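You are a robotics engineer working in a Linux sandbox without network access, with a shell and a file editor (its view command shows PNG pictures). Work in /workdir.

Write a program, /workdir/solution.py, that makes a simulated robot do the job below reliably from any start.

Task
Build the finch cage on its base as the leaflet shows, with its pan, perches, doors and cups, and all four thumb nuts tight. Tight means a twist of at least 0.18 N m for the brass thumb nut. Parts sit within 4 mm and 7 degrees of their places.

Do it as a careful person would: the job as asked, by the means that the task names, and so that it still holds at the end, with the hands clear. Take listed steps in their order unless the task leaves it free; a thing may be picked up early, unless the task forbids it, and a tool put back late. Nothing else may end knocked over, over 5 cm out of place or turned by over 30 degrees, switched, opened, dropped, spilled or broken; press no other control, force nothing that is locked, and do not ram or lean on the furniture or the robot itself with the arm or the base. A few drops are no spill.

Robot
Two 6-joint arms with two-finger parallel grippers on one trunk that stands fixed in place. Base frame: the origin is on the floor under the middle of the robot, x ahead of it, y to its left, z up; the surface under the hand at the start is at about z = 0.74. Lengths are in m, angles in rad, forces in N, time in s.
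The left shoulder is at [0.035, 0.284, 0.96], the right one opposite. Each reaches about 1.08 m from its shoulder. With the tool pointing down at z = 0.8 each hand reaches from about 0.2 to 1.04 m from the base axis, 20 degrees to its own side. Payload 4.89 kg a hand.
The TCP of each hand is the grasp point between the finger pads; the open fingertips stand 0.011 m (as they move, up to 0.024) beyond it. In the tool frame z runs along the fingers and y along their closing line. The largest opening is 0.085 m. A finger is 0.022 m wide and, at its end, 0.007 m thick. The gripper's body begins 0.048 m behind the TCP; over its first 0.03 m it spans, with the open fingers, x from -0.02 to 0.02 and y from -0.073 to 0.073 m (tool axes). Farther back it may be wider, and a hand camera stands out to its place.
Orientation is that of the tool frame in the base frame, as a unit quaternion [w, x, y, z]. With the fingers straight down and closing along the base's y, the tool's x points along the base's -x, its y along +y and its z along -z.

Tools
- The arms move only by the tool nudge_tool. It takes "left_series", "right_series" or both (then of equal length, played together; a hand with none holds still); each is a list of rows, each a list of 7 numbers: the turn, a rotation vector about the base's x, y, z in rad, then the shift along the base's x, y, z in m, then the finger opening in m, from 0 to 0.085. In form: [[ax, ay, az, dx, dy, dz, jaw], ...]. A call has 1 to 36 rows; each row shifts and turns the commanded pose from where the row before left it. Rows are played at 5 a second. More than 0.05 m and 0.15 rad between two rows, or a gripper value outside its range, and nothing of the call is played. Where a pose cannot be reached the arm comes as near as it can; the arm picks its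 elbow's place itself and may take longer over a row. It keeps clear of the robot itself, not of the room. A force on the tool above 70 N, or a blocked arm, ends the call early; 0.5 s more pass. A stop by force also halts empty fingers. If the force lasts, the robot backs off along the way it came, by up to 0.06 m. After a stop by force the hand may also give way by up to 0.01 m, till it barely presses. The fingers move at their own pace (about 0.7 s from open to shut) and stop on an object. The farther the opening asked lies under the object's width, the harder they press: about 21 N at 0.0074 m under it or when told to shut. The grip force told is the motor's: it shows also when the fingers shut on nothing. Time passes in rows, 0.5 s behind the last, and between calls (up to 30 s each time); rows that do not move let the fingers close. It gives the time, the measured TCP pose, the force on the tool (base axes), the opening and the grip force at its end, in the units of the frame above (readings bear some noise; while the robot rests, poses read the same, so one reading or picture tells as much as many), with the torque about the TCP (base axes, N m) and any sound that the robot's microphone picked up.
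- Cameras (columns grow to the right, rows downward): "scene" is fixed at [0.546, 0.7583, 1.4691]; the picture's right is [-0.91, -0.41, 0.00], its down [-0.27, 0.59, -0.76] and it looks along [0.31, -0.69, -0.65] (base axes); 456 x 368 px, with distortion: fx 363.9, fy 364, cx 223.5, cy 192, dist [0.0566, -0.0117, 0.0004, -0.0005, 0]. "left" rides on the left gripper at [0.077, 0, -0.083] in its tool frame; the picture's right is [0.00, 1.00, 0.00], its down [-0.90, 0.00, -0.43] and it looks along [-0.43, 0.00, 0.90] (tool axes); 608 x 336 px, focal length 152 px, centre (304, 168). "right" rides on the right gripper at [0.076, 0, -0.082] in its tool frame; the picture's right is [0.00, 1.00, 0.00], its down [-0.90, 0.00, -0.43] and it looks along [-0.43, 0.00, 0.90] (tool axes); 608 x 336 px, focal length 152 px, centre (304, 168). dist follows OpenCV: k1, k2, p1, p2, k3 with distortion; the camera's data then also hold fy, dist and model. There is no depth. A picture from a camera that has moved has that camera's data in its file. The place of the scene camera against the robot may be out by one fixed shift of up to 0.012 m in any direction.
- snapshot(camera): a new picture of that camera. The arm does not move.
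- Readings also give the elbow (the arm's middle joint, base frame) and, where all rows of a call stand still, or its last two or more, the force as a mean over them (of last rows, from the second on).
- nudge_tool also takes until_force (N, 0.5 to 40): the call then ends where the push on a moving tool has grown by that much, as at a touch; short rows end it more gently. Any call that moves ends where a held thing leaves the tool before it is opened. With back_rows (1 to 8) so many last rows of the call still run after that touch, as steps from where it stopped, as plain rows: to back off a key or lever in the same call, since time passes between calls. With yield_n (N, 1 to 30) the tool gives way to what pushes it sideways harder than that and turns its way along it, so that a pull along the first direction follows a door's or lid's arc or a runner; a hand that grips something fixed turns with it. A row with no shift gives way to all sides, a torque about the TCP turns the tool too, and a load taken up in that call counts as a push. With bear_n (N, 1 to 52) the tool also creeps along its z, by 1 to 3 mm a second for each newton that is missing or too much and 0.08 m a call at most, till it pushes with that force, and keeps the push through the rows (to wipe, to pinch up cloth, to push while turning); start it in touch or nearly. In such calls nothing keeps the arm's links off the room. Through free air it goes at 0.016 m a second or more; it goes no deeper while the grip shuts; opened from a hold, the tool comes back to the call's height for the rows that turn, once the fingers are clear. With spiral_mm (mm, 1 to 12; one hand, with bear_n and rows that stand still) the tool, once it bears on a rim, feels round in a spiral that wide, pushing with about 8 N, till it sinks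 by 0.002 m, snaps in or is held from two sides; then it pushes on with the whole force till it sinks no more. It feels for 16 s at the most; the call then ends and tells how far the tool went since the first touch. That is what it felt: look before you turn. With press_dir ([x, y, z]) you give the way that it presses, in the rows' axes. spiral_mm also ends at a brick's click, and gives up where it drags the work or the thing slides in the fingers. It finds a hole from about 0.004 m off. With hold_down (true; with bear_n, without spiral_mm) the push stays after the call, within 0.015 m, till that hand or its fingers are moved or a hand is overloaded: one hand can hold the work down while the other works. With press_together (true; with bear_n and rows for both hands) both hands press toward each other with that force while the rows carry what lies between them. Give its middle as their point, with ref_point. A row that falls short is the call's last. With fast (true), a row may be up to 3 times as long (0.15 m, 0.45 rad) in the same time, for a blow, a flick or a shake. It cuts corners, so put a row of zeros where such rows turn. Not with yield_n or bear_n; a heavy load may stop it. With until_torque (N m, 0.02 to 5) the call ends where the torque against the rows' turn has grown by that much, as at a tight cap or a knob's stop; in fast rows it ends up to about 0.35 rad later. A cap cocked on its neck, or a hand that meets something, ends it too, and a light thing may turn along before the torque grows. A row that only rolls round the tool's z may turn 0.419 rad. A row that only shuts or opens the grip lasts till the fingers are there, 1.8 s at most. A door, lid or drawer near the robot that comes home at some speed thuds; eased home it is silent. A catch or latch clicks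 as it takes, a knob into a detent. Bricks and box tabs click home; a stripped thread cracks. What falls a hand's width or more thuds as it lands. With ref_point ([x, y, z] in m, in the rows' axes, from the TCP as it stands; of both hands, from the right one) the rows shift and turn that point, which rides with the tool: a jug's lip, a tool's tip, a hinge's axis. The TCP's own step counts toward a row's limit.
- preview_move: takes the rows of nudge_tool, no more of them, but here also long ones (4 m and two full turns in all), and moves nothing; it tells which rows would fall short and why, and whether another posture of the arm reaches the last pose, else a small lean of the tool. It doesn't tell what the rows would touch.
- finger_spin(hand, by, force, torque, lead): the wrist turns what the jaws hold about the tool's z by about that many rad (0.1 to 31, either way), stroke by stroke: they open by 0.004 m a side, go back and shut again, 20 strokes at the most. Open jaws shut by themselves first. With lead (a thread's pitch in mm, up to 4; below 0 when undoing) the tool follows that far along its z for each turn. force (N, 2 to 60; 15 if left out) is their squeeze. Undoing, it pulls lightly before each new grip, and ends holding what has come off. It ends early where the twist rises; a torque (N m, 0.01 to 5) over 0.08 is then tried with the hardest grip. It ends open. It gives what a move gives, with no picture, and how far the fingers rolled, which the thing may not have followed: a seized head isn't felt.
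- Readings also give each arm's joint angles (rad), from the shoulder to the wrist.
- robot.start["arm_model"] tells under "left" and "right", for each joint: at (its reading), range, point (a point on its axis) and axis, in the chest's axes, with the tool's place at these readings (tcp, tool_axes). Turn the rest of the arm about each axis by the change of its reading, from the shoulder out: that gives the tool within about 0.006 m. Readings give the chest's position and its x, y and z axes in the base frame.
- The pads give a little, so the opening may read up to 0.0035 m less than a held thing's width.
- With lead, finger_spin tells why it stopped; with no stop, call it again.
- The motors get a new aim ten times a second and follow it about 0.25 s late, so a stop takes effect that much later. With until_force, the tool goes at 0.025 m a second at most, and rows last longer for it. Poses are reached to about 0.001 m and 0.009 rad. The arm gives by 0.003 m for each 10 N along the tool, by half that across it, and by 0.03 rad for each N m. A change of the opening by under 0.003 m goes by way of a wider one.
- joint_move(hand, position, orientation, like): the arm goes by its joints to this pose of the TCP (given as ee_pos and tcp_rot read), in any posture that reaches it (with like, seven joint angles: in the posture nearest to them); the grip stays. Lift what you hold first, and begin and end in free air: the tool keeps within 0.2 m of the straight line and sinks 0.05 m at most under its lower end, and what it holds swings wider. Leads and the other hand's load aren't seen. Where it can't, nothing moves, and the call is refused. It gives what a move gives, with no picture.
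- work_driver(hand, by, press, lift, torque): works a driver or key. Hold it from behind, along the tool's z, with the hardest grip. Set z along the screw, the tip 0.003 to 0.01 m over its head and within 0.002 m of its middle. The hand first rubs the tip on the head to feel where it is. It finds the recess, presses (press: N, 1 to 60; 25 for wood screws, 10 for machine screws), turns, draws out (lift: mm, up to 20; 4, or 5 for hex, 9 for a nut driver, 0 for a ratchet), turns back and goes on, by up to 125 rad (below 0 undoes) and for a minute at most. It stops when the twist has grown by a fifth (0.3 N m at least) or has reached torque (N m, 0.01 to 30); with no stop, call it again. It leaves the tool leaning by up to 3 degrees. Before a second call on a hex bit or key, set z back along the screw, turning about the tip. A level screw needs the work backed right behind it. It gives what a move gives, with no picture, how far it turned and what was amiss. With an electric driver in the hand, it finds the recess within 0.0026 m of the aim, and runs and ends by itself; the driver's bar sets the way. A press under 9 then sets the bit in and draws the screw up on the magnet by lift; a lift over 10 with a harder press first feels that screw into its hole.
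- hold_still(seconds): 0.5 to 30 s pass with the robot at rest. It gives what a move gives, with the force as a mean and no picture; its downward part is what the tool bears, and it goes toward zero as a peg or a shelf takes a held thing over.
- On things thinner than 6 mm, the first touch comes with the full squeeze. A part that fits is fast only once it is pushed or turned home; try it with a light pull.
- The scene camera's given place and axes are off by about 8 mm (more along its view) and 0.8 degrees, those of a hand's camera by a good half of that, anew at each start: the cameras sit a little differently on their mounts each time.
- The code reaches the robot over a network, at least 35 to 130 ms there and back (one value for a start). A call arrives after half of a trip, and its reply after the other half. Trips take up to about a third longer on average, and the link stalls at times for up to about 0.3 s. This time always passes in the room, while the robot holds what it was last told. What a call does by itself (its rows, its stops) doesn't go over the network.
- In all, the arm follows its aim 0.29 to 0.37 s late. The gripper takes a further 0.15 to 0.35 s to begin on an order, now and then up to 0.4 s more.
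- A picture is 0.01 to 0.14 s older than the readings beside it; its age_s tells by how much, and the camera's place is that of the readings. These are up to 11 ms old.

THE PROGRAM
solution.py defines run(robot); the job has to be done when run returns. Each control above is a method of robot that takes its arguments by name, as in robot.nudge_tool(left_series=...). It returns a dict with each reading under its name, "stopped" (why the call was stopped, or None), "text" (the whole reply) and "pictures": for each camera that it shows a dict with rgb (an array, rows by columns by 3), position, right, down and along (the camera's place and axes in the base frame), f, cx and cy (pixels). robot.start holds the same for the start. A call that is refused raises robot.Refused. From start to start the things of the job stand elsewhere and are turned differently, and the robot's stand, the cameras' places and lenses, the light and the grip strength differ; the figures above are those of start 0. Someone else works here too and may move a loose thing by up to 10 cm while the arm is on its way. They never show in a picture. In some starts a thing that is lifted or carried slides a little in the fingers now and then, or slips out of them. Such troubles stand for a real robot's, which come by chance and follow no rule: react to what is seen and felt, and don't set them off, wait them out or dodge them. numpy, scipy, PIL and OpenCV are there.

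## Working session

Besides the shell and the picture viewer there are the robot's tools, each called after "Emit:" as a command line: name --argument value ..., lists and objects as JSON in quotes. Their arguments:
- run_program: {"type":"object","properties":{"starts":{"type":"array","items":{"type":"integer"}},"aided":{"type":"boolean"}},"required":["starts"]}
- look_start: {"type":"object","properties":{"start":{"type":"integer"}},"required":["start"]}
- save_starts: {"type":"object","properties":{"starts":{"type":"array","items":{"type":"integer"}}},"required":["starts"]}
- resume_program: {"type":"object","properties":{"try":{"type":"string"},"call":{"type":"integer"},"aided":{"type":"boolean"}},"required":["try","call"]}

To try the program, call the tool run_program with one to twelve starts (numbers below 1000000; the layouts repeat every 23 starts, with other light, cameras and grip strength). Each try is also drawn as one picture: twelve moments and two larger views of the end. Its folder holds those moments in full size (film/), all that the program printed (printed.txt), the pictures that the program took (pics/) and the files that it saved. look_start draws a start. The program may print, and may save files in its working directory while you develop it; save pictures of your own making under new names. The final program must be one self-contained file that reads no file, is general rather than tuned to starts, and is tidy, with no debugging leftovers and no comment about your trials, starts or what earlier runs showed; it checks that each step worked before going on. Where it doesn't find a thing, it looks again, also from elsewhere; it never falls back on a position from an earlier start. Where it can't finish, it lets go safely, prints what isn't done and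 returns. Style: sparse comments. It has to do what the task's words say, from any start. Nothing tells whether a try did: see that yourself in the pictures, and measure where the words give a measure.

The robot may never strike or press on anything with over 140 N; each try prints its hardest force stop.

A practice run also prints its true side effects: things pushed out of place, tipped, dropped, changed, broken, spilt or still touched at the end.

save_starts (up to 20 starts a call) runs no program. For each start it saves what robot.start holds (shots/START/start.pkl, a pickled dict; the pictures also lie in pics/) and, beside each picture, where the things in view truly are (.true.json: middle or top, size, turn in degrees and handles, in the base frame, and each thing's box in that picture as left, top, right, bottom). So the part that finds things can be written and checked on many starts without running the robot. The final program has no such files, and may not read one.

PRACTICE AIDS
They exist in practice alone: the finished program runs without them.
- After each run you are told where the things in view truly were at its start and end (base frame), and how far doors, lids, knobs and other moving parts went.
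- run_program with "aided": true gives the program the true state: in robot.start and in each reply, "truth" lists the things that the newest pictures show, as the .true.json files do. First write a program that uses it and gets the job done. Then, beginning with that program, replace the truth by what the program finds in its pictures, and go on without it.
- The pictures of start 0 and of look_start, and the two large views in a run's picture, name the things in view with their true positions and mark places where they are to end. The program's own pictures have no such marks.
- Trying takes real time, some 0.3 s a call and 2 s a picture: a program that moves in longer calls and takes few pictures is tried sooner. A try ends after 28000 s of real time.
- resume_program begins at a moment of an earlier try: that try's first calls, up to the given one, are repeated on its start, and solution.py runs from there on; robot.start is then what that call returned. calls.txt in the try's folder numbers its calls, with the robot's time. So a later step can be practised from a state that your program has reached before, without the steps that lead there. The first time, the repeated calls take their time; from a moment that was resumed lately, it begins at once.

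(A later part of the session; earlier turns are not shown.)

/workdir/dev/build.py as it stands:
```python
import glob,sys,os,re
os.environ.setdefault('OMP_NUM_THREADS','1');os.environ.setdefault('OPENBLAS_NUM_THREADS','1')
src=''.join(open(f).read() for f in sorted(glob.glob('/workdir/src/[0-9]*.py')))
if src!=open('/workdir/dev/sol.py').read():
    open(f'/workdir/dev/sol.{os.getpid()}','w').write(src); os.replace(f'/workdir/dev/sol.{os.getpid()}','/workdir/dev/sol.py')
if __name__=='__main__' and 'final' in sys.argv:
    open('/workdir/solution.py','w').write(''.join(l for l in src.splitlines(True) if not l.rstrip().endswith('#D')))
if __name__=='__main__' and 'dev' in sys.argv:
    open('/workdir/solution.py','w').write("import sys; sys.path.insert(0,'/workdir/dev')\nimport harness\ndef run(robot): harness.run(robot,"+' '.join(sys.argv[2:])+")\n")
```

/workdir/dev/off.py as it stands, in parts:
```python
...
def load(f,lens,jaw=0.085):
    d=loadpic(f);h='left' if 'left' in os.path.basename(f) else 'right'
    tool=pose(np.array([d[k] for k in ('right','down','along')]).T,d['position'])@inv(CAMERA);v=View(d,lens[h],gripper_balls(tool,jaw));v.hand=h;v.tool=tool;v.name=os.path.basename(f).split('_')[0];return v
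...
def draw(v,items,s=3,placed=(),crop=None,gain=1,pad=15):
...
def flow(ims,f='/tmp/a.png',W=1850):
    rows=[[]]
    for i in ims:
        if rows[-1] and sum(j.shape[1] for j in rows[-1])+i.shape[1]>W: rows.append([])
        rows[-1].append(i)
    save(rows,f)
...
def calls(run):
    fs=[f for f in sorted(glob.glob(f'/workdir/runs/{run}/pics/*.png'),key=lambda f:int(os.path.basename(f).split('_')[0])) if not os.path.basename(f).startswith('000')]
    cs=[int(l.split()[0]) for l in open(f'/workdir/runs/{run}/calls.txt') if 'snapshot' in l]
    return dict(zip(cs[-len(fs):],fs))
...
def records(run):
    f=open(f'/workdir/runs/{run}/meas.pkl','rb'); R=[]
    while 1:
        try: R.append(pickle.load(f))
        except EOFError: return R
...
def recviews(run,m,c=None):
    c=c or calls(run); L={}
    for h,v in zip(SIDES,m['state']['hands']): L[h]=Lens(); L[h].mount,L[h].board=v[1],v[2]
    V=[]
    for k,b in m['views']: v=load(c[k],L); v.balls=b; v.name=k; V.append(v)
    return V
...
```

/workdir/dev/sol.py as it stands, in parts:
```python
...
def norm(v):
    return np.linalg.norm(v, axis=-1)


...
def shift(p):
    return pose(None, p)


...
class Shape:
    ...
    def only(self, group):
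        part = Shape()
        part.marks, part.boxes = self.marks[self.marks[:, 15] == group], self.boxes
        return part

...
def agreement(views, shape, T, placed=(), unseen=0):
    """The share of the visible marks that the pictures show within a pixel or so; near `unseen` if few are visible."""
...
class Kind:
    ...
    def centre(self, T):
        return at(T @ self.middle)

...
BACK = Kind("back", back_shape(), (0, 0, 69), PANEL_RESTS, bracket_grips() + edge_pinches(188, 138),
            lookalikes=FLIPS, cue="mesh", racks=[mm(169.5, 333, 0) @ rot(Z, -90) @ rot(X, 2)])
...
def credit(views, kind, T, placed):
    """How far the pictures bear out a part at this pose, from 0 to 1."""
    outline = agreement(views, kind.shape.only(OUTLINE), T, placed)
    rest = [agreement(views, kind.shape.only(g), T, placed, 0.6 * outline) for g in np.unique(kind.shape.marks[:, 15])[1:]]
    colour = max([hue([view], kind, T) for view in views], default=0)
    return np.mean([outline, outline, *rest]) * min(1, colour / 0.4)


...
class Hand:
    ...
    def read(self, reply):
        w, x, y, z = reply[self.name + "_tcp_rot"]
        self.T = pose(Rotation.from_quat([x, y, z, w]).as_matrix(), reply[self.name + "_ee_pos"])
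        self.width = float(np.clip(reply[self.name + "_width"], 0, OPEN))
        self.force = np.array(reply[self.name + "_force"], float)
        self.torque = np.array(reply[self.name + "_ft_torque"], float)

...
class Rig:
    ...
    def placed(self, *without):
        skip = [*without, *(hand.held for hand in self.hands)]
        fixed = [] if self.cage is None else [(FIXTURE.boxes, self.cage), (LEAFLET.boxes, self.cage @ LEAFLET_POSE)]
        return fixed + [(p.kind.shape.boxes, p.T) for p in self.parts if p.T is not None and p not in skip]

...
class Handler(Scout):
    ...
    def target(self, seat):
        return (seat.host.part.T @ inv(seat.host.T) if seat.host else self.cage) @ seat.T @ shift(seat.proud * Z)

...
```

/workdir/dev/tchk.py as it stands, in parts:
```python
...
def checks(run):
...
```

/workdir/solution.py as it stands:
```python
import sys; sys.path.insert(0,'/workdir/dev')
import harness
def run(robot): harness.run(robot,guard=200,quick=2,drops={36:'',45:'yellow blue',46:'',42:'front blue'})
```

```bash
cd /workdir; python3 dev/build.py dev "guard=200,quick=2"; cat solution.py; ls runs | awk -F_ '$1>=18' | tr '\n' ' '; df -h /workdir | tail -1
```

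```text
import sys; sys.path.insert(0,'/workdir/dev')
import harness
def run(robot): harness.run(robot,guard=200,quick=2)
018_start12 018_start16 018_start19 018_start20 019_start12 020_start12 021_start12 022_start10 022_start18 022_start20 022_start8 023_start25 023_start34 023_start36 023_start38 024_start36 024_start42 024_start45 024_start46 /dev/vda        252G  3.1G   79G   4% /
```

Emit:
run_program --starts '[65,47,55,56]' --aided true

```text
start 65: the program ran to its end; ended at 1375 s after 637 calls; force stops 0; side effects: none; picture: runs/025_start65/film.png
truly, at the start (base frame, m): zinc sand pan middle [0.745, -0.05, 0.763], turned -90.0 degrees; grooved post middle [0.915, 0.175, 0.824], turned -90.0 degrees; grooved post middle [0.915, -0.275, 0.824], turned -90.0 degrees; grooved post middle [0.915, 0.237, 0.824], turned -90.0 degrees; grooved post middle [0.915, -0.337, 0.824], turned -90.0 degrees; cage front middle [1.003, 0.283, 0.821], turned -90.0 degrees; cage back middle [1.071, 0.283, 0.821], turned 90.0 degrees; ringed cage end middle [0.791, 0.346, 0.768], turned -8.0 degrees; yellow seed cup middle [0.911, 0.422, 0.759], turned -45.0 degrees; sliding mesh door middle [0.712, 0.208, 0.763], turned -141.0 degrees; wooden perch middle [0.754, -0.315, 0.769], turned 0.0 degrees; ringed cage end middle [0.86, -0.534, 0.758], turned 154.0 degrees; blue water cup middle [0.926, -0.208, 0.771], turned -90.0 degrees; sliding mesh door middle [0.829, 0.107, 0.763], turned -90.0 degrees; wooden perch middle [0.819, -0.315, 0.769], turned 0.0 degrees; cage roof middle [1.114, -0.401, 0.776], turned 6.0 degrees
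truly, at the end (base frame, m): zinc sand pan middle [0.878, -0.051, 0.769], turned -90.0 degrees; grooved post middle [0.974, 0.05, 0.854], turned 0.0 degrees; grooved post middle [0.975, -0.15, 0.854], turned -90.0 degrees; grooved post middle [0.844, 0.049, 0.854], turned -90.0 degrees; grooved post middle [0.844, -0.151, 0.854], turned -89.0 degrees; cage front middle [0.845, -0.052, 0.855], turned -90.0 degrees; cage back middle [0.968, -0.051, 0.855], turned 90.0 degrees; ringed cage end middle [0.91, 0.073, 0.855], turned -180.0 degrees; yellow seed cup middle [0.909, 0.077, 0.86], turned 122.0 degrees; sliding mesh door middle [0.83, -0.097, 0.822], turned -90.0 degrees; wooden perch middle [0.909, -0.006, 0.883], turned 91.0 degrees; ringed cage end middle [0.909, -0.174, 0.855], turned 0.0 degrees; blue water cup middle [0.91, -0.177, 0.86], turned -95.0 degrees; sliding mesh door middle [0.829, -0.006, 0.822], turned -90.0 degrees; wooden perch middle [0.908, -0.097, 0.883], turned -90.0 degrees; cage roof middle [0.909, -0.051, 0.95], turned 90.0 degrees
Trying again: the fingers did not get hold of the thumb nut.

start 47: the program ran to its end; ended at 1314 s after 609 calls; force stops 0; side effects: none; picture: runs/025_start47/film.png
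truly, at the start (base frame, m): zinc sand pan middle [0.695, 0.1, 0.763], turned -90.0 degrees; grooved post middle [0.865, 0.325, 0.824], turned -90.0 degrees; grooved post middle [0.865, -0.125, 0.824], turned -90.0 degrees; grooved post middle [0.865, 0.387, 0.824], turned -90.0 degrees; grooved post middle [0.865, -0.187, 0.824], turned -90.0 degrees; cage front middle [0.953, 0.433, 0.821], turned -90.0 degrees; cage back middle [1.021, 0.433, 0.821], turned 90.0 degrees; ringed cage end middle [0.76, 0.57, 0.76], turned 100.0 degrees; yellow seed cup middle [1.08, 0.438, 0.771], turned -149.0 degrees; sliding mesh door middle [0.642, 0.355, 0.763], turned 151.0 degrees; wooden perch middle [0.704, -0.161, 0.769], turned 0.0 degrees; ringed cage end middle [0.708, -0.3, 0.772], turned 14.0 degrees; blue water cup middle [0.863, -0.378, 0.759], turned 136.0 degrees; sliding mesh door middle [0.827, 0.421, 0.763], turned -126.0 degrees; wooden perch middle [0.769, -0.165, 0.769], turned 0.0 degrees; cage roof middle [1.034, -0.308, 0.776], turned 122.0 degrees
truly, at the end (base frame, m): zinc sand pan middle [0.828, 0.098, 0.769], turned -90.0 degrees; grooved post middle [0.925, 0.199, 0.854], turned 180.0 degrees; grooved post middle [0.925, -0.001, 0.854], turned 1.0 degrees; grooved post middle [0.795, 0.199, 0.854], turned -93.0 degrees; grooved post middle [0.795, -0.001, 0.854], turned -91.0 degrees; cage front middle [0.796, 0.098, 0.855], turned -90.0 degrees; cage back middle [0.918, 0.098, 0.855], turned 90.0 degrees; ringed cage end middle [0.861, -0.025, 0.855], turned 0.0 degrees; yellow seed cup middle [0.86, 0.226, 0.86], turned 126.0 degrees; sliding mesh door middle [0.78, 0.143, 0.822], turned -90.0 degrees; wooden perch middle [0.858, 0.144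, 0.883], turned 90.0 degrees; ringed cage end middle [0.861, 0.222, 0.855], turned 180.0 degrees; blue water cup middle [0.86, -0.03, 0.86], turned -77.0 degrees; sliding mesh door middle [0.781, 0.052, 0.822], turned -90.0 degrees; wooden perch middle [0.858, 0.053, 0.883], turned -90.0 degrees; cage roof middle [0.861, 0.098, 0.95], turned 90.0 degrees
Trying again: the thumb nut may have been moved.

start 55: the program ran to its end; ended at 1424 s after 654 calls; force stops 0; side effects: none; picture: runs/025_start55/film.png
truly, at the start (base frame, m): zinc sand pan middle [0.695, 0.1, 0.763], turned -90.0 degrees; grooved post middle [0.865, 0.325, 0.824], turned -90.0 degrees; grooved post middle [0.865, -0.125, 0.824], turned -90.0 degrees; grooved post middle [0.865, 0.387, 0.824], turned -90.0 degrees; grooved post middle [0.865, -0.187, 0.824], turned -90.0 degrees; cage front middle [0.953, 0.433, 0.821], turned -90.0 degrees; cage back middle [1.021, 0.433, 0.821], turned 90.0 degrees; ringed cage end middle [0.679, 0.436, 0.77], turned -73.0 degrees; yellow seed cup middle [0.787, 0.292, 0.771], turned 165.0 degrees; sliding mesh door middle [0.934, 0.576, 0.748], turned 179.0 degrees; wooden perch middle [0.704, -0.165, 0.769], turned 0.0 degrees; ringed cage end middle [0.723, -0.387, 0.763], turned -73.0 degrees; blue water cup middle [0.909, -0.368, 0.76], turned -176.0 degrees; sliding mesh door middle [0.888, 0.488, 0.763], turned -155.0 degrees; wooden perch middle [0.769, -0.165, 0.769], turned 0.0 degrees; cage roof middle [1.074, -0.281, 0.776], turned -116.0 degrees
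truly, at the end (base frame, m): zinc sand pan middle [0.829, 0.098, 0.769], turned -90.0 degrees; grooved post middle [0.926, 0.201, 0.854], turned -173.0 degrees; grooved post middle [0.926, -0.001, 0.854], turned -5.0 degrees; grooved post middle [0.796, 0.199, 0.854], turned -91.0 degrees; grooved post middle [0.796, -0.001, 0.854], turned -91.0 degrees; cage front middle [0.797, 0.098, 0.855], turned -90.0 degrees; cage back middle [0.939, 0.1, 0.858], turned 110.0 degrees; ringed cage end middle [0.861, 0.223, 0.855], turned -180.0 degrees; yellow seed cup middle [0.861, 0.228, 0.86], turned 111.0 degrees; sliding mesh door middle [0.783, 0.053, 0.821], turned -90.0 degrees; ringed cage end middle [0.862, -0.024, 0.855], turned 0.0 degrees; blue water cup middle [0.861, -0.027, 0.86], turned -30.0 degrees; sliding mesh door middle [0.782, 0.143, 0.822], turned -90.0 degrees; wooden perch middle [0.867, 0.091, 0.765], turned 27.0 degrees; cage roof middle [0.861, 0.1, 0.95], turned -90.0 degrees; brass thumb nut middle [0.925, 0.2, 0.946], turned 33.0 degrees
Trying again: the pan slipped out of the fingers.
Trying again: the roof slipped out of the fingers.
Trying again: the left hand was held up on its way.
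Trying again: the thumb nut slipped out of the fingers.

start 56: the program ran to its end; ended at 1210 s after 594 calls; force stops 0; side effects: none; picture: runs/025_start56/film.png
truly, at the start (base frame, m): zinc sand pan middle [0.695, -0.1, 0.763], turned -90.0 degrees; grooved post middle [0.865, 0.125, 0.824], turned -90.0 degrees; grooved post middle [0.865, -0.325, 0.824], turned -90.0 degrees; grooved post middle [0.865, 0.187, 0.824], turned -90.0 degrees; grooved post middle [0.865, -0.387, 0.824], turned -90.0 degrees; cage front middle [0.953, 0.233, 0.821], turned -90.0 degrees; cage back middle [1.021, 0.233, 0.821], turned 90.0 degrees; ringed cage end middle [0.768, 0.297, 0.772], turned -123.0 degrees; yellow seed cup middle [0.885, 0.357, 0.759], turned -118.0 degrees; sliding mesh door middle [0.63, 0.196, 0.763], turned 79.0 degrees; wooden perch middle [0.704, -0.365, 0.769], turned 0.0 degrees; ringed cage end middle [0.674, -0.574, 0.758], turned 167.0 degrees; blue water cup middle [0.654, -0.368, 0.771], turned -166.0 degrees; sliding mesh door middle [0.915, 0.183, 0.763], turned -86.0 degrees; wooden perch middle [0.769, -0.365, 0.769], turned 0.0 degrees; cage roof middle [1.038, -0.463, 0.776], turned -165.0 degrees
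truly, at the end (base frame, m): zinc sand pan middle [0.828, -0.101, 0.769], turned -90.0 degrees; grooved post middle [0.924, 0.0, 0.854], turned 179.0 degrees; grooved post middle [0.924, -0.2, 0.854], turned 0.0 degrees; grooved post middle [0.794, 0.0, 0.854], turned -89.0 degrees; grooved post middle [0.794, -0.2, 0.854], turned -90.0 degrees; cage front middle [0.795, -0.1, 0.855], turned -90.0 degrees; cage back middle [0.917, -0.1, 0.855], turned 90.0 degrees; ringed cage end middle [0.859, 0.024, 0.855], turned 180.0 degrees; yellow seed cup middle [0.86, 0.027, 0.86], turned 159.0 degrees; sliding mesh door middle [0.78, -0.144, 0.822], turned -90.0 degrees; wooden perch middle [0.859, -0.054, 0.883], turned 90.0 degrees; ringed cage end middle [0.86, -0.224, 0.855], turned 0.0 degrees; blue water cup middle [0.86, -0.229, 0.86], turned 148.0 degrees; sliding mesh door middle [0.78, -0.054, 0.822], turned -90.0 degrees; wooden perch middle [0.857, -0.144, 0.883], turned -90.0 degrees; cage roof middle [0.859, -0.1, 0.95], turned -90.0 degrees
```

```bash
cd /workdir/dev; cat an.py tr.py; python3 an.py 025_start55 | cut -c1-200; python3 tr.py 025_start55 back 0 700 | cut -c1-150 | tail -32
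```

```text
# python3 dev/an.py RUN.. -> anomalies only
import sys,re
for run in sys.argv[1:]:
    print('#####',run); step=''; out=[]
    for l in open(f'/workdir/runs/{run}/log.txt'):
        l=l.rstrip(); w=l.split()
        if len(w)<2: continue
        E=re.search(r'E\[(-?\d+),(-?\d+),(-?\d+)\]',l); big=E and max(abs(int(x)) for x in E.groups())>=3
        if w[1]=='==': step=l; continue
        odd=(w[1] in('TROUBLE','GIVEUP','GUARD','CRASH','END','tour','cage','twist','spiral','DROP') or (('STOP' in l or 'NOTE' in l) and 'it sank' not in l) or 'SLID' in l or (w[1]=='probe' and w[2]!='0') or (w[1]=='left' and abs(float(w[2]))>2)
            or (big and w[1] in('track','confirm','inhand','check','stock')) or (w[1]=='check' and float(w[[i for i,x in enumerate(w) if re.match(r'\d\.\d\d$',x)][0]])<.55) or 'MOVED' in l or not w[0].isdigit())
        if odd:
            if step: print(step); step=''
            print('  ',l[:170])
# python3 tr.py RUN word[,word] from to  -> truth relative to the cage, on change only
import sys,numpy as np,alltruth
run,words,a,b=sys.argv[1],sys.argv[2].split(','),int(sys.argv[3]),int(sys.argv[4])
c=[x for x in alltruth.truth(int(run.split('start')[1])%23) if 'pan' in x['name']][0]['centre']; C=np.array([c[0]+.165,c[1],.752])
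seen=set()
for l in open(f'/workdir/runs/{run}/truth.txt'):
    k,r=l.split(' ',1)
    if a<=int(k)<=b:
        o=[f"{w}{((np.array(c)-C)*1e3).round(1).tolist()}{y}{'' if t is None else 't%s'%t}".replace(' ','').replace('.0,',',').replace('.0]',']') for n,c,y,t in eval(r) for w in words if w in n.split() and c]
        n=[x for x in o if x not in seen]; seen|=set(o)
        if n: print(k,*n)
##### 025_start55
   52 cage [860.5 99.3 751.6] [-0.3 -0.9 1.2] 0.82
52 == pan 74s cpu59 00:48
   62   mv 126s l 5  [-238.3 0.1 67.6] e [-0.4 0.6 -0.0] 0.00 F [-0.1 -0.5 -0.7] w12.3 STOP 5 (left hand): the held thing left the tool; the commanded pose is now the measur
   63 TROUBLE the pan slipped out of the fingers
89 == rear left post 177s cpu63 00:50
   103 inhand 2 0.55 [-0.8 -0.1 -0.7 0.3 -0.1 -0.6] SLID 0.64 [-0.8 -0.1 -0.7 0.3 -0.1 -0.6] [66,99,286]t0E[0,0,0]
110 == rear right post 227s cpu66 00:52
   126 inhand 2 0.64 [-1.8 -0.0 2.3 -0.2 0.6 0.4] SLID 0.72 [-1.8 -0.0 2.3 -0.2 0.6 0.4] [65,-100,282]t0E[1,1,-3]
   130 left -2.83
134 == front left post 282s cpu68 00:54
   148 inhand 2 0.41 [2.0 -0.0 1.6 0.9 0.1 -0.2] SLID 0.50 [2.0 -0.0 1.6 0.9 0.1 -0.2] [-64,99,279]t1E[1,0,-3]
177 == back 378s cpu73 00:57
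   188 MOVED in hand [1.5 4.0 4.2] down is [0.5 0.0 0.9]
   191 inhand 2 0.30 [-0.2 0.0 -0.1 0.0 0.1 -0.0]  0.38 [-1.4 0.0 -2.0 -0.1 4.8 -0.1] [56,1,273]t1E[0,-4,3]
   193 MOVED in hand [1.8 1.9 -0.1] down is [0.5 -0.0 0.9]
   196 inhand 2 0.30 [-0.1 0.0 -0.1 -0.0 -0.0 -0.0]  0.36 [-0.3 0.0 -1.0 -0.0 2.2 -0.1] [65,-1,248]t0E[2,-5,3]
   199 probe 1 8.83 [64,0,234]t0E[2,-6,4]
   202 inhand 2 0.31 [6.9 0.1 12.9 -0.4 -5.6 -0.2] SLID 0.45 [6.9 0.1 12.9 -0.4 -5.6 -0.2] [67,0,235]t6E[5,-6,-10]
   205 probe 2 13.06 [67,0,230]t0E[4,-6,-10]
   206 MOVED in hand [2.0 2.7 1.1] down is [0.4 0.0 0.9]
   207 MOVED in hand [2.6 0.3 -0.6] down is [0.4 0.0 0.9]
   207 left 47.34
   210 inhand 2 0.29 [-0.1 -0.0 0.2 -0.0 -0.4 -0.0]  0.40 [7.3 0.1 14.5 -0.5 -5.1 -0.2] [65,1,262]t5E[6,-8,5]
   213 MOVED in hand [-0.6 2.0 -2.7] down is [0.4 -0.0 0.9]
   213 probe 3 13.41 [66,0,229]t0E[7,-11,3]
   215 left 56.99
   218 inhand 2 0.30 [-0.1 -0.0 -0.2 0.0 -0.1 -0.0]  0.42 [6.3 -0.1 12.1 -0.7 -6.4 -0.2] [64,1,248]t0E[6,-9,2]
   221 probe 4 12.81 [65,-1,230]t0E[6,-9,3]
   223 left 57.10
   224 MOVED in hand [-1.7 -1.4 -0.5] down is [0.4 0.0 0.9]
   226 inhand 2 0.31 [-0.2 -0.0 -0.1 -0.0 -0.2 -0.0]  0.41 [1.8 -0.1 15.1 -0.2 -2.9 0.4] [64,1,248]t0E[6,-9,2]
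   228 probe 5 12.52 [65,1,231]t0E[5,-10,2]
   230 MOVED in hand [-2.8 -1.3 -0.4] down is [0.5 0.0 0.9]
   230 left 20.08
   233 inhand 2 0.30 [0.2 0.0 -0.0 -0.0 0.1 0.0]  0.39 [1.4 -0.1 14.1 -0.8 -3.6 -0.1] [64,2,248]t0E[3,-8,1]
   236 probe 6 12.65 [64,-1,230]t0E[3,-8,1]
   238   mv 494s l 14 uf8 [39.5 42.8 174.8] e [-1.3 -1.0 32.0] 0.42 F [-0.2 0.0 0.2] w8.3 STOP 9 (left hand): the held thing left the tool; the commanded pose is now the mea
   238 MOVED in hand [-0.1 -7.9 23.6] down is [0.5 -0.0 0.9]
   243 check back 0.46 [2.5 1.1 0.6] [0.1 0.0 -0.6] [65,0,103]t0E[-7,1,-9]
287 == right end 598s cpu88 01:05
   302 inhand 2 0.62 [0.6 0.1 0.5 0.6 -0.2 -0.4] SLID 0.67 [0.6 0.1 0.5 0.6 -0.2 -0.4] [1,-99,273]t1E[1,-1,0]
309 == left perch 655s cpu93 01:07
   324 inhand 2 0.48 [0.0 -0.0 1.3 0.0 0.3 0.0] SLID 0.60 [0.0 -0.0 1.3 0.0 0.3 0.0] [1,-45,198]t30E[0,-1,-2]
   331 check right perch 0.49 [0.0 1.1 -0.0] [-0.1 -1.5 0.2] [0,-45,131]t0E[-4,-36,118]
331 == left perch 701s cpu96 01:08
   349 left -2.04
   353 check left perch 0.51 [-0.3 -0.1 0.7] [0.0 -0.8 -0.3] [0,45,131]t0E[-6,53,118]
353 == left door 745s cpu98 01:10
   367 inhand 2 0.56 [0.8 -0.0 0.5 0.0 -0.2 0.2] SLID 0.62 [0.8 -0.0 0.5 0.0 -0.2 0.2] [-185,0,130]t41E[0,-1,-1]
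   378 inhand 2 0.53 [-0.7 0.0 1.0 0.0 -1.1 -0.0] SLID 0.57 [-0.7 0.0 1.0 0.0 -1.1 -0.0] [-123,45,142]t2E[-1,0,0]
   384 probe 1 16.84 [-70,44,110]t1E[-1,0,0]
   389 check left door 0.54 [-0.5 -1.2 0.0] [-0.2 -1.6 1.0] [-70,45,70]t0E[1,1,0]
389 == right door 828s cpu104 01:13
   415 inhand 2 0.38 [1.1 -0.1 0.8 -0.2 4.1 0.2] SLID 0.47 [1.1 -0.1 0.8 -0.2 4.1 0.2] [-124,-45,138]t4E[-2,0,-2]
   421 probe 1 10.08 [-71,-46,117]t0E[-2,0,-2]
   424 probe 2 16.77 [-70,-45,110]t0E[-2,0,-3]
   425 left -2.28
   429 check right door 0.45 [0.3 -0.2 0.2] [1.7 0.5 -2.3] [-70,-46,70]t0E[-1,-1,0]
429 == roof 924s cpu110 01:17
   440 TROUBLE the roof slipped out of the fingers
467 == rear left thumb nut 1012s cpu117 01:19
   479 inhand 1 0.59 [0.1 0.0 0.1 0.2 -2.4 0.2] SLID 0.72 [0.1 0.0 0.1 0.2 -2.4 0.2] [66,100,222]t2
529 == front left thumb nut 1144s cpu124 01:26
   533   mv 1155s l 14  [-211.4 134.7 71.4] e [13.0 5.5 -8.0] 10.19 F [-1.1 0.2 -0.1] w60.8  NOTE left hand out of reach, approached as far as the arm can: row 12 (row 12: t
   533 TROUBLE the left hand was held up on its way
533 == front left thumb nut 1155s cpu125 01:26
   542   mv 1175s l 5  [-215.0 143.2 66.1] e [0.8 0.5 0.1] 0.00 F [0.3 -0.2 -0.1] w13.1 STOP 5 (left hand): the held thing left the tool; the commanded pose is now the measu
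   543 TROUBLE the thumb nut slipped out of the fingers
631 == blue cup 1368s cpu144 01:35
   654 END 1424s cpu146 mem303 missing []
215 back[51,9,156]90.0t17
216 back[52,9,245]90.0t17
217 back[52,9,246]90.0t17
219 back[53,7,245]89.0t17
220 back[54,8,244]89.0t17
221 back[54,8,227]89.0t17
222 back[52,8,180]89.0t17
223 back[51,8,157]91.0t17
224 back[53,9,246]90.0t17
227 back[54,10,244]90.0t17
228 back[54,10,228]90.0t17
229 back[52,10,172]90.0t17
230 back[55,9,122]92.0t14
231 back[56,10,246]92.0t15
234 back[55,6,246]92.0t15
235 back[56,7,246]92.0t15
236 back[56,7,229]92.0t15
237 back[54,7,164]92.0t15
238 back[66,-2,111]120.0t52
305 back[66,-2,111]120.0t51
349 back[72,-1,109]115.0t51
421 back[72,-1,109]114.0t51
426 back[73,-1,109]114.0t51
440 back[73,-1,108]114.0t51
490 back[75,-1,108]113.0t51
493 back[76,-1,107]112.0t51
511 back[76,-1,107]111.0t51
520 back[77,-1,107]111.0t51
521 back[77,0,107]111.0t51
524 back[78,0,107]111.0t51
562 back[78,0,106]110.0t51
606 back[79,0,106]110.0t51
```

```bash
cd /workdir/dev; awk '$1>=181 && $1<=212' ../runs/025_start55/log.txt | cut -c1-170; python3 tr.py 025_start55 back 180 214 | cut -c1-150 | tr '\n' ' '; awk '$1>=236 && $1<=244' ../runs/025_start55/log.txt | cut -c1-170; grep -h "gripforce" ../runs/02[345]*/log.txt; sed -n '/^def panel/,/^def end_shape/p' ../src/40_parts.py
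```

```text
181   mv 389s l 9  [153.4 341.3 177.8] e [1.1 -0.3 1.1] 0.25 F [-0.1 0.0 -0.6] w59.9 
182 track back 0.68[167,333,69]t3E[0,-1,-1]
182 pick back left 0.92 at[-44.5 -23.8 110.8] z[0.0 0.5 -0.9] skew0 open35 world z[0.5 -0.0 -0.9] x[-0.9 0.0 -0.5]
183   mv 392s l 10  [117.6 377.8 152.5] e [1.3 0.4 -0.3] 0.29 F [-0.8 0.3 0.1] w35.4 
184 confirm 0.74 True 0.70[167,333,69]t3E[0,-1,-1]
185   mv 395s l 10 uf4 [141.4 376.4 109.5] e [0.1 -0.7 0.0] 0.30 F [0.3 0.1 -0.4] w35.4 
186   mv 397s l 1  [141.3 376.6 109.6] e [-0.1 0.2 0.1] 0.58 F [0.1 1.6 -0.5] w22.0 
186 lift 30 [12.0 12.0 12.0 12.0 12.0 12.0 12.0 12.0 12.0 12.0 12.0 12.0 12.0 12.0 12.0]
187   mv 399s l 5  [141.0 376.1 149.9] e [-0.4 -0.5 0.3] 0.14 F [0.1 0.4 0.0] w22.0 
187 put back left tool z [0.5 0.0 -0.9] x [-0.9 -0.0 -0.5]
188   mv 403s l 15  [32.2 45.9 314.5] e [-0.9 1.4 -0.5] 0.58 F [0.2 0.1 -0.4] w21.0 
188 MOVED in hand [1.5 4.0 4.2] down is [0.5 0.0 0.9]
189   mv 407s r 13  [-0.8 -93.3 370.7] e [2.2 -0.9 0.7] 0.21 F [-0.1 1.0 0.3] w59.8 
191 inhand 2 0.30 [-0.2 0.0 -0.1 0.0 0.1 -0.0]  0.38 [-1.4 0.0 -2.0 -0.1 4.8 -0.1] [56,1,273]t1E[0,-4,3]
191 base 0.81 0.85 [-0.3 -0.5 -0.0]
192   mv 410s l 6 uf3 [41.0 44.2 289.1] e [-0.1 -0.3 0.3] 0.20 F [-0.8 0.1 0.0] w21.0 
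193   mv 413s l 14 uf2.5 [40.9 43.5 276.7] e [-0.2 -1.0 4.9] 0.20 F [0.6 -0.6 0.4] w21.0 F!
193 MOVED in hand [1.8 1.9 -0.1] down is [0.5 -0.0 0.9]
193 probe 0 8.08 [65,-1,235]t0E[2,-6,3]
194   mv 414s l 2  [40.9 43.7 289.6] e [0.0 0.2 -0.2] 0.11 F [-0.4 0.2 0.2] w21.0 
196 inhand 2 0.30 [-0.1 0.0 -0.1 -0.0 -0.0 -0.0]  0.36 [-0.3 0.0 -1.0 -0.0 2.2 -0.1] [65,-1,248]t0E[2,-5,3]
196 base 0.79 0.84 [-0.7 -0.5 -0.0]
197   mv 417s l 1 uf3 [40.6 44.7 289.4] e [0.7 0.2 0.6] 0.15 F [-0.2 0.7 0.2] w21.0 
198   mv 418s l 1  [38.8 44.3 288.1] e [-1.1 -0.2 -0.7] 0.15 F [0.0 1.8 0.2] w21.0 
199   mv 421s l 13 uf2.5 [39.9 44.3 276.0] e [-0.0 -0.2 4.2] 0.23 F [-0.9 -0.3 -1.8] w21.0 F!
199 probe 1 8.83 [64,0,234]t0E[2,-6,4]
200   mv 422s l 2  [40.3 44.0 290.4] e [0.4 -0.3 0.6] 0.00 F [-0.3 -0.6 0.0] w21.0 
202 inhand 2 0.31 [6.9 0.1 12.9 -0.4 -5.6 -0.2] SLID 0.45 [6.9 0.1 12.9 -0.4 -5.6 -0.2] [67,0,235]t6E[5,-6,-10]
202 base 0.78 0.82 [-0.1 -0.6 0.0]
203   mv 425s l 3 uf3 [44.9 45.0 304.0] e [-0.4 0.4 -0.1] 0.46 F [0.7 -0.9 -0.7] w21.0 
204   mv 426s l 1  [45.7 44.1 303.8] e [0.4 -0.5 -0.3] 0.32 F [0.0 0.0 0.2] w21.0 
205   mv 429s l 13 uf2.5 [45.9 44.2 287.0] e [0.6 -0.4 -0.1] 0.34 F [-0.3 0.0 -0.1] w21.0 
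205 probe 2 13.06 [67,0,230]t0E[4,-6,-10]
206   mv 430s l 26 uf4 [45.9 44.1 276.6] e [1.1 -0.4 118.8] 0.19 F [-0.2 -0.1 0.1] w20.8 F!
206 MOVED in hand [2.0 2.7 1.1] down is [0.4 0.0 0.9]
207   mv 434s l 24 uf8 [43.2 45.6 207.1] e [-1.5 1.1 49.3] 0.98 F [-5.5 -1.4 -0.5] w20.8 F!
207 MOVED in hand [2.6 0.3 -0.6] down is [0.4 0.0 0.9]
207 left 47.34
208   mv 437s l 10  [44.8 45.8 306.2] e [1.6 0.2 1.1] 0.57 F [-0.3 -0.8 0.4] w20.8 
210 inhand 2 0.29 [-0.1 -0.0 0.2 -0.0 -0.4 -0.0]  0.40 [7.3 0.1 14.5 -0.5 -5.1 -0.2] [65,1,262]t5E[6,-8,5]
210 base 0.80 0.83 [0.0 -0.6 0.0]
211   mv 440s l 4 uf3 [41.5 44.2 289.2] e [0.4 -0.3 0.1] 0.32 F [-0.5 -0.3 -1.1] w20.8 
212   mv 441s l 1  [41.5 44.1 289.1] e [0.4 -0.4 -0.0] 0.39 F [-0.1 0.4 -0.1] w20.8 
180 back[161,333,69]90.0t3 186 back[161,332,70]90.0t3 187 back[160,331,110]90.0t3 188 back[50,4,270]90.0t7 192 back[58,4,244]90.0t8 193 back[57,4,231]90.0t9 194 back[57,4,244]90.0t9 197 back[57,5,244]90.0t9 198 back[55,5,242]90.0t9 199 back[56,5,230]90.0t10 200 back[56,5,244]90.0t10 203 back[56,5,256]89.0t12 204 back[57,4,256]89.0t12 205 back[57,5,240]89.0t12 206 back[56,7,228]88.0t15 207 back[51,9,158]89.0t19 208 back[53,9,257]88.0t19 211 back[54,8,241]90.0t16 212 back[54,8,241]89.0t16 213 back[53,10,226]88.0t18 214 back[51,9,182]88.0t18 236   mv 488s l 14 uf2.5 [40.8 43.5 272.4] e [0.6 0.2 0.3] 0.26 F [-0.2 0.2 0.0] w20.8 
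236 probe 6 12.65 [64,-1,230]t0E[3,-8,1]
237   mv 491s l 26 uf4 [38.8 43.3 207.9] e [-2.0 -0.5 65.1] 0.39 F [-0.9 -1.0 -0.4] w20.8 F!
238   mv 494s l 14 uf8 [39.5 42.8 174.8] e [-1.3 -1.0 32.0] 0.42 F [-0.2 0.0 0.2] w8.3 STOP 9 (left hand): the held thing left the tool; the commanded pose is now the mea
238 MOVED in hand [-0.1 -7.9 23.6] down is [0.5 -0.0 0.9]
239   mv 495s l 1  [39.9 43.1 174.1] e [0.4 0.3 -0.7] 0.11 F [1.8 -0.6 -0.4] w19.3 
240   mv 496s l 1  [39.9 43.1 174.1] e [0.0 0.0 0.0] 0.00 F [0.5 -0.5 0.6] w30.4 
241   mv 498s l 5  [17.1 43.1 218.6] e [-0.0 0.3 -0.0] 0.11 F [-0.4 1.2 -0.3] w30.4 
243 check back 0.46 [2.5 1.1 0.6] [0.1 0.0 -0.6] [65,0,103]t0E[-7,1,-9]
243 == front 498s cpu82 01:02
244   mv 502s r 13  [-240.3 -479.0 309.9] e [0.5 0.1 1.4] 0.26 F [0.6 -0.7 0.0] w59.8 
107 gripforce 24.90
62 gripforce 22.90
62 gripforce 33.80
63 gripforce 21.90
61 gripforce 32.90
63 gripforce 37.60
63 gripforce 20.70
62 gripforce 45.00
62 gripforce 0.10
107 gripforce 28.00
107 gripforce 42.70
def panel_shape(width, mesh_from=3):
    """A mesh panel standing on z = 0, its outer face towards +y."""
    s = Shape(9)
    x = width / 2 - 1.5
    s.wire((-x, 0, 1.5), (x, 0, 1.5), (x, 0, 136.5), (-x, 0, 136.5), (-x, 0, 1.5), radius=1.5)
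    s.solid(both(width / 2), both(1.5), (0, 138), MESH)
    s.group = DETAIL
    xs = 12.7 * np.arange(-int(x / 12.7), int(x / 12.7) + 1)
    zs = [z for z in 69 + 12.7 * np.arange(-5, 6) if z > mesh_from]
    for x in xs:
        s.wire((x, 0.5, zs[0]), (x, 0.5, zs[-1]), radius=0.45, weight=0.5, count=len(zs) - 1)
    for z in zs:
        s.wire((xs[0], -0.5, z), (xs[-1], -0.5, z), radius=0.45, weight=0.5, count=len(xs) - 1)
    s.group, s.spacing = TELLTALE, 5
    return s


def back_shape(mesh_from=3):
    s = panel_shape(188, mesh_from)
    for x in both(BRACKET_X):
        s.line((x - 6, -13.7, 91.5), (x + 6, -13.7, 91.5))
        for a in both(1):
            s.wire((x + a * 10, -2, 103.5), (x + a * 10, -13.5, 103.5), radius=0.6)
        s.solid((x - 10.5, x + 10.5), (-13.5, -1.5), (91, 104), CLEAR)
    return s


def front_shape():
    s = back_shape(mesh_from=60)
    s.spacing = 8
    for x in both(DOOR_X):
        s.wire((x - 20, 0, 11), (x + 20, 0, 11), radius=1.2)
        s.wire((x - 20, 0, 56.5), (x + 20, 0, 56.5), radius=1.2)
        for a in both(1):
            for edge in (25.9, 34.3):
                s.line((x + a * edge, 7.5, 5), (x + a * edge, 7.5, 48))
            s.solid((x + a * 25.9, x + a * 34.3), (1.5, 9), (0, 61))
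    return s


def end_shape():
```

```bash
cd /workdir/dev; python3 - <<'E'
from off import *
run='025_start55'; R=records(run); c=calls(run); ims=[]
for m in R:
    if m['call'] in (191,218):
        V=recviews(run,m,c); h=m['state']['hands'][0 if m['hand']=='left' else 1]
        T=m['T']@h[6]
        ims+=[draw(v,[(BACK.shape,T)],s=2,crop=(80,0,530,336)) for v in V]
flow(ims)
E
```

```text
(no output)
```

View /tmp/a.png

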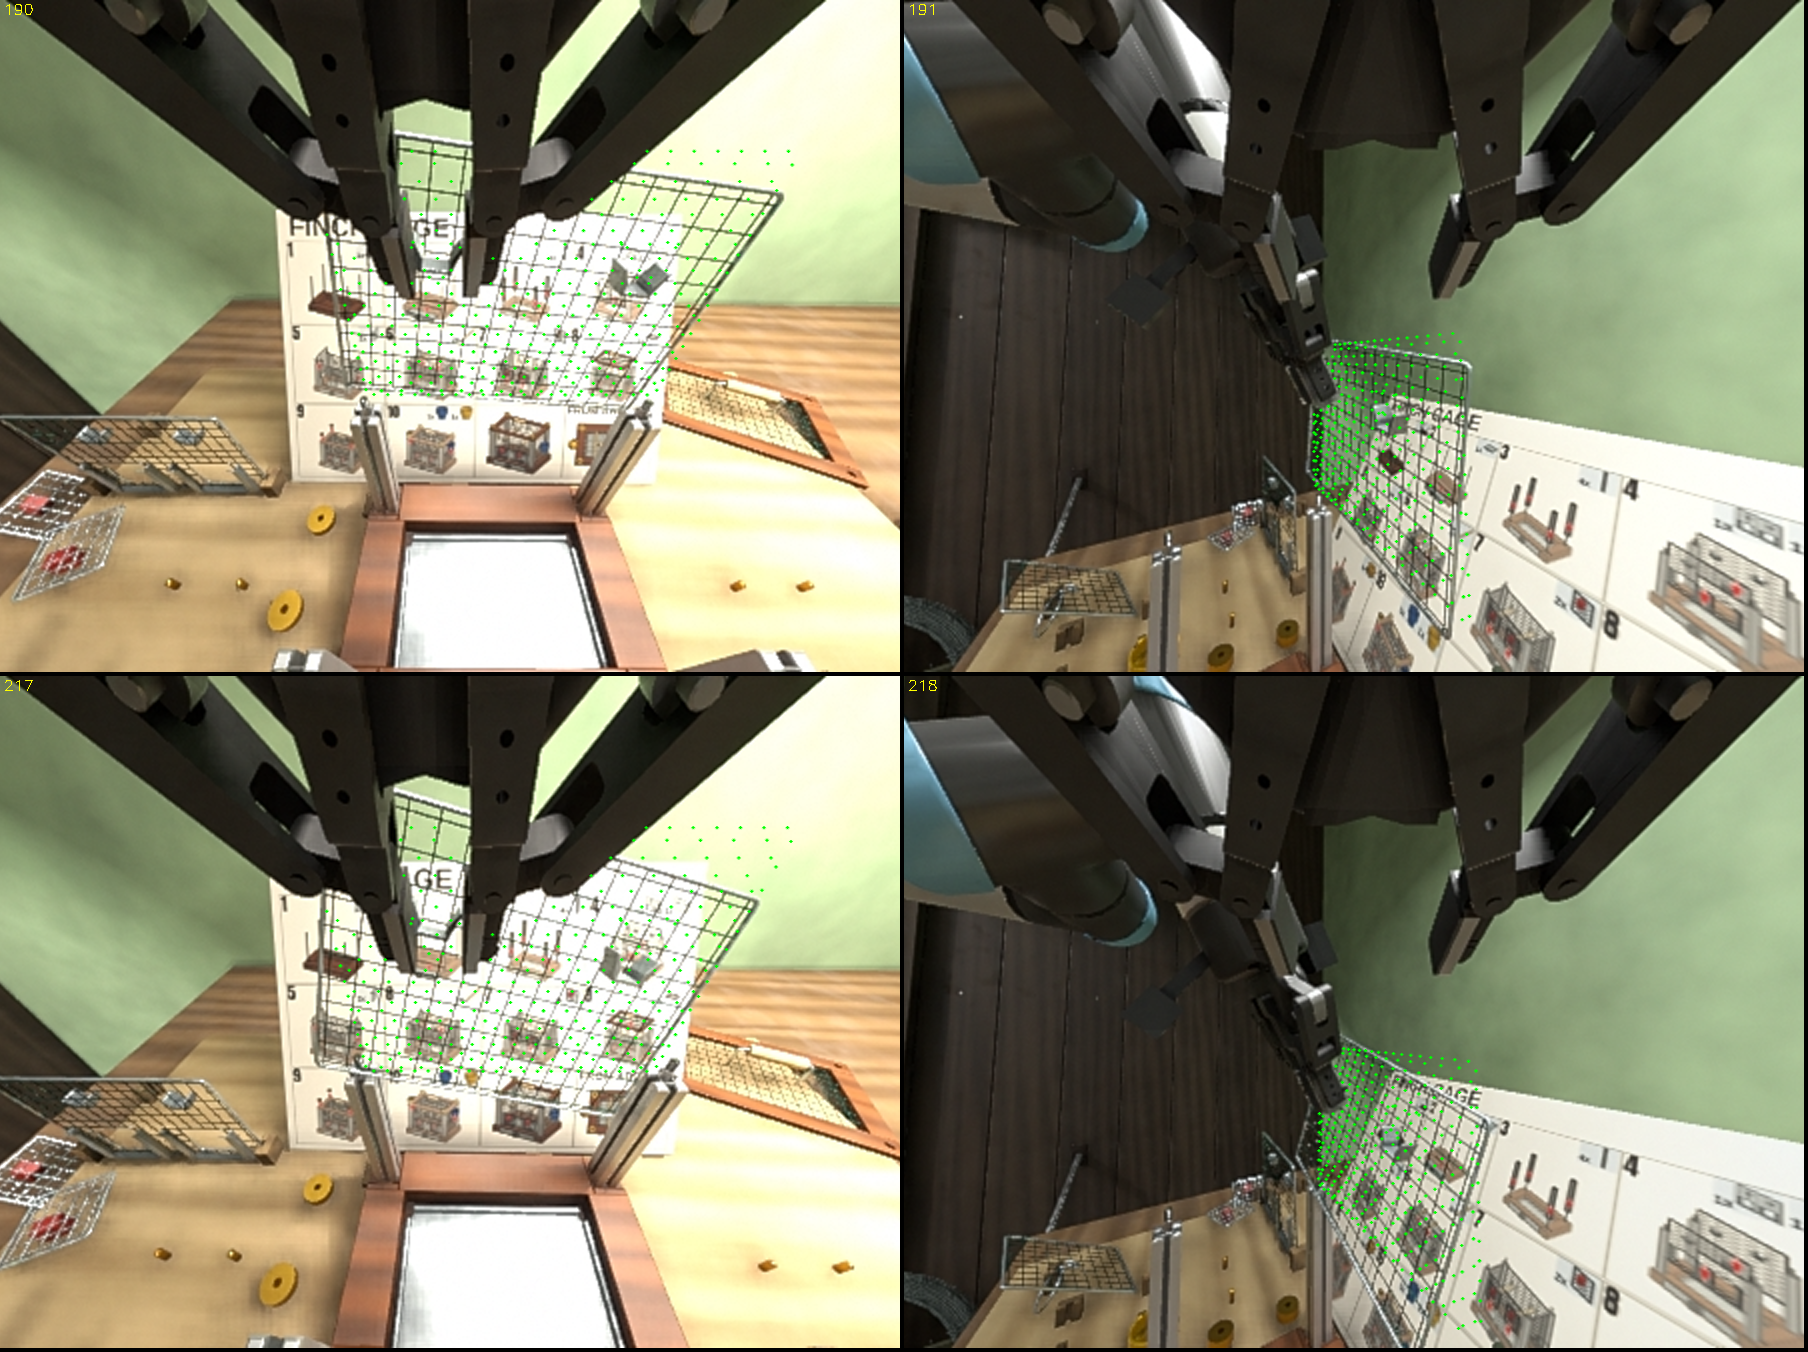

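```bash
cd /workdir/dev; python3 - <<'E'
import glob,re
for f in sorted(glob.glob('/workdir/runs/0[12]*/log.txt')):
    if int(f[14:17])<16: continue
    L=open(f).read().split('\n'); k='';n=0;out=[];drop=False;wb=''
    for i,l in enumerate(L):
        w=l.split()
        if len(w)<2: continue
        if w[1]=='pick': k=w[2]; n=int(w[0]); drop=False
        if w[1]=='DROP': drop=True
        if w[1]=='put' and w[2]=='back': wb+=' '+' '.join(re.findall(r'w\d+\.\d',' '.join(L[i-3:i+2])))
        if w[1]=='gripforce': wb+=' g'+w[2]
        if 'MOVED' in l and 'uf' not in L[i-1] and 'bar' not in L[i-1] and 'uo' not in L[i-1]: out.append(f"{w[0]}:{k}+{int(w[0])-n} slide{l.split('hand ')[1].replace(' down is ','d')}")
        if 'slipped out' in l and not drop: out.append(f"{w[0]}:{k}+{int(w[0])-n} OUT")
    print(f[14:26],wb,'|',' ; '.join(out))
E
```

```text
016_start0/l  | 
016_start2/l  w21.7 w21.7 w21.7 | 
016_start6/l  w13.8 w13.8 w21.6 | 
016_start8/l  w21.5 w21.5 w21.5 | 
017_start10/  | 
017_start11/  | 
017_start12/  | 
017_start15/  | 
018_start12/  w21.3 w21.3 w21.3 | 
018_start16/  w12.8 w12.8 w21.8 | 
018_start19/  w21.6 w21.6 w21.6 | 
018_start20/  w21.8 w21.8 w21.8 | 342:perch+7 OUT
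019_start12/  g26.10 | 
020_start12/  g25.40 | 
021_start12/  g25.70 | 
022_start10/  g36.90 w12.7 w12.7 w12.7 w21.8 | 317:end+6 slide[0.2 0.1 5.0]d[0.4 -0.0 0.9] ; 354:perch+6 slide[4.4 0.2 5.2]d[0.2 0.3 1.0]
022_start18/  g31.70 w35.1 w21.7 w21.7 w21.7 | 
022_start20/  g38.80 w35.5 w21.8 w21.8 w21.8 | 467:thumb+6 OUT ; 502:thumb+6 OUT ; 603:thumb+5 OUT
022_start8/l  g32.80 w35.1 w21.9 w21.9 w21.9 | 
023_start25/  g24.90 w35.1 w21.7 w21.7 w21.7 | 199:post+5 slide[-0.6 0.7 17.8]d[0.7 -0.0 0.7] ; 425:end+6 slide[-1.0 0.2 6.1]d[0.4 -0.0 0.9] ; 462:perch+5 slide[16.6 0.1 2.1]d[0.3 -0.0 0.9] ; 560:door+22 slide[1.7 -0.7 -1.7]d[0.7 -0.0 0.7] ; 573:door+35 slide[3.4 0.4 0.8]d[0.7 -0.0 0.7] ; 648:roof+5 slide[-3.6 0.4 1.4]d[0.2 0.4 0.9]
023_start34/  g22.90 w35.5 w21.5 w21.5 w21.5 | 
023_start36/  | 
023_start38/  g33.80 | 
024_start36/  g21.90 w35.3 w21.6 w21.6 w21.6 | 
024_start42/  g32.90 w12.7 w12.7 w12.7 w21.6 | 149:post+72 slide[-1.2 -0.5 -2.0]d[-0.7 -0.0 0.7] ; 163:post+86 slide[2.1 -0.5 2.9]d[0.5 -0.0 0.8] ; 182:post+5 OUT ; 344:back+6 slide[3.9 -1.6 1.8]d[0.9 0.5 0.1] ; 447:front+5 slide[-0.4 -0.0 22.9]d[0.1 0.0 1.0] ; 695:door+82 slide[-1.1 -0.1 2.1]d[-0.5 -0.0 0.9] ; 1070:blue+5 slide[-20.9 -0.5 0.7]d[0.7 -0.1 0.7]
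024_start45/  g37.60 w35.2 w21.5 w21.5 w21.5 | 603:yellow+5 slide[20.8 -0.1 -1.2]d[0.5 0.0 0.9]
024_start46/  g20.70 w35.4 w21.8 w21.8 w21.8 | 
025_start47/  g45.00 w21.3 w21.3 w21.3 | 223:front+6 slide[2.7 0.1 5.1]d[0.6 -0.0 0.8]
025_start55/  g0.10 w22.0 w22.0 w21.0 | 63:pan+6 OUT ; 188:back+6 slide[1.5 4.0 4.2]d[0.5 0.0 0.9] ; 224:back+42 slide[-1.7 -1.4 -0.5]d[0.4 0.0 0.9] ; 440:roof+6 OUT ; 543:thumb+6 OUT
025_start56/  g28.00 w21.8 w21.8 w21.8 | 
025_start65/  g42.70 w21.3 w21.3 w21.3 | 
```

```bash
cd /workdir/dev; cat > tneg.py <<'E'
from tchk import *
import collections
out=[]
for run in sys.argv[2:]:
    R=records(run); c=calls(run)
    for n,b,seat,V,E in checks(run):
        kind,T=seat.kind,b.target(seat); P=b.placed(seat.part); piv=shift(kind.centre(T))
        m=[m for m in R if m['call']<n][-1]
        for label,W in (('pos',V),('neg',recviews(run,m,c))):
            if len(W)<2: continue
            s,U=fit(W,kind,T,P,kind.play,piv,3)
            dec=[fit(W,kind,shift(d)@T,P,kind.play,shift(d)@piv,3)[0] for d in np.array([[1,1,1],[-1,-1,1],[1,-1,1],[-1,1,1]])*[.008,.008,.007]]
            each=[credit([v],kind,U,P) for v in W]
            bad=label=='pos' and E.startswith('[') and max(map(abs,eval(E)))>5
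            out.append((run,n,kind.name,'neg' if bad else label,s,norm(kind.centre(U)-kind.centre(T)),dec,each,agreement(W,kind.shape.only(OUTLINE),U,P)))
pickle.dump(out,open(f'/tmp/tneg{sys.argv[1]}.pkl','wb'))
E
(python3 tneg.py 0 025_start55 025_start47 024_start45 023_start34 & python3 tneg.py 1 025_start56 025_start65 024_start36 024_start46; wait); python3 - <<'E'
import pickle,numpy as np
D=pickle.load(open('/tmp/tneg0.pkl','rb'))+pickle.load(open('/tmp/tneg1.pkl','rb'))
for k in dict.fromkeys(d[2] for d in D):
    for name,f in (('score',lambda d:d[4]),('-dec',lambda d:d[4]-np.median(d[6])),('outl',lambda d:d[8])):
        p=sorted(f(d) for d in D if d[2]==k and d[3]=='pos'); n=sorted(f(d) for d in D if d[2]==k and d[3]=='neg' and d[5]<.004)
        print(k,name,len(p),'pos',np.round(p[:4],2),'med',np.median(p).round(2),'neg',np.round(n[-4:],2))
E
```

```text
pan score 8 pos [0.68 0.71 0.74 0.74] med 0.74 neg [0.56 0.57 0.58 0.59]
pan -dec 8 pos [0.21 0.27 0.28 0.29] med 0.3 neg [0.11 0.13 0.19 0.24]
pan outl 8 pos [0.68 0.71 0.74 0.74] med 0.74 neg [0.56 0.57 0.58 0.59]
post score 32 pos [0.63 0.63 0.64 0.67] med 0.76 neg [0.46 0.46 0.47 0.48]
post -dec 32 pos [0.19 0.2  0.22 0.25] med 0.35 neg [0.12 0.13 0.13 0.14]
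post outl 32 pos [0.61 0.63 0.65 0.66] med 0.77 neg [0.46 0.46 0.49 0.59]
back score 7 pos [0.55 0.56 0.61 0.62] med 0.62 neg [0.31 0.34 0.38 0.44]
back -dec 7 pos [0.13 0.14 0.16 0.17] med 0.17 neg [0.01 0.04 0.05 0.06]
back outl 7 pos [0.64 0.65 0.67 0.67] med 0.67 neg [0.39 0.39 0.5  0.5 ]
front score 8 pos [0.56 0.6  0.61 0.62] med 0.63 neg [0.32 0.35 0.36 0.38]
front -dec 8 pos [0.13 0.19 0.19 0.21] med 0.21 neg [0.01 0.01 0.02 0.05]
front outl 8 pos [0.63 0.63 0.64 0.67] med 0.69 neg [0.42 0.48 0.51 0.52]
end score 16 pos [0.62 0.67 0.69 0.69] med 0.73 neg [0.37 0.37 0.39 0.49]
end -dec 16 pos [0.19 0.24 0.24 0.25] med 0.31 neg [0.12 0.12 0.12 0.2 ]
end outl 16 pos [0.57 0.68 0.69 0.71] med 0.79 neg [0.46 0.5  0.54 0.6 ]
perch score 14 pos [0.67 0.68 0.68 0.68] med 0.75 neg [0.53 0.54 0.54 0.55]
perch -dec 14 pos [0.07 0.08 0.09 0.11] med 0.15 neg [0.04 0.05 0.07 0.07]
perch outl 14 pos [0.64 0.66 0.7  0.7 ] med 0.77 neg [0.55 0.58 0.58 0.62]
door score 16 pos [0.45 0.47 0.49 0.5 ] med 0.53 neg [0.09 0.1  0.13 0.18]
door -dec 16 pos [0.1  0.11 0.16 0.16] med 0.22 neg [0.05 0.06 0.1  0.12]
door outl 16 pos [0.34 0.4  0.4  0.43] med 0.47 neg [0.57 0.58 0.59 0.72]
roof score 8 pos [0.72 0.72 0.73 0.73] med 0.73 neg [0.41 0.46 0.48 0.54]
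roof -dec 8 pos [0.34 0.35 0.37 0.37] med 0.37 neg [0.01 0.02 0.03 0.05]
roof outl 8 pos [0.75 0.77 0.78 0.79] med 0.79 neg [0.47 0.5  0.51 0.55]
thumb nut score 32 pos [0.66 0.66 0.67 0.69] med 0.74 neg []
thumb nut -dec 32 pos [0.36 0.39 0.39 0.39] med 0.5 neg []
thumb nut outl 32 pos [0.69 0.7  0.73 0.73] med 0.78 neg []
yellow cup score 8 pos [0.69 0.7  0.71 0.71] med 0.72 neg [0.45 0.46 0.47 0.56]
yellow cup -dec 8 pos [0.26 0.29 0.31 0.31] med 0.34 neg [0.05 0.05 0.08 0.16]
yellow cup outl 8 pos [0.69 0.7  0.71 0.71] med 0.72 neg [0.45 0.46 0.47 0.56]
blue cup score 8 pos [0.63 0.63 0.65 0.66] med 0.68 neg [0.4  0.41 0.44 0.46]
blue cup -dec 8 pos [0.16 0.16 0.22 0.23] med 0.25 neg [0.04 0.04 0.06 0.07]
blue cup outl 8 pos [0.63 0.63 0.65 0.66] med 0.68 neg [0.41 0.44 0.46 0.48]
```

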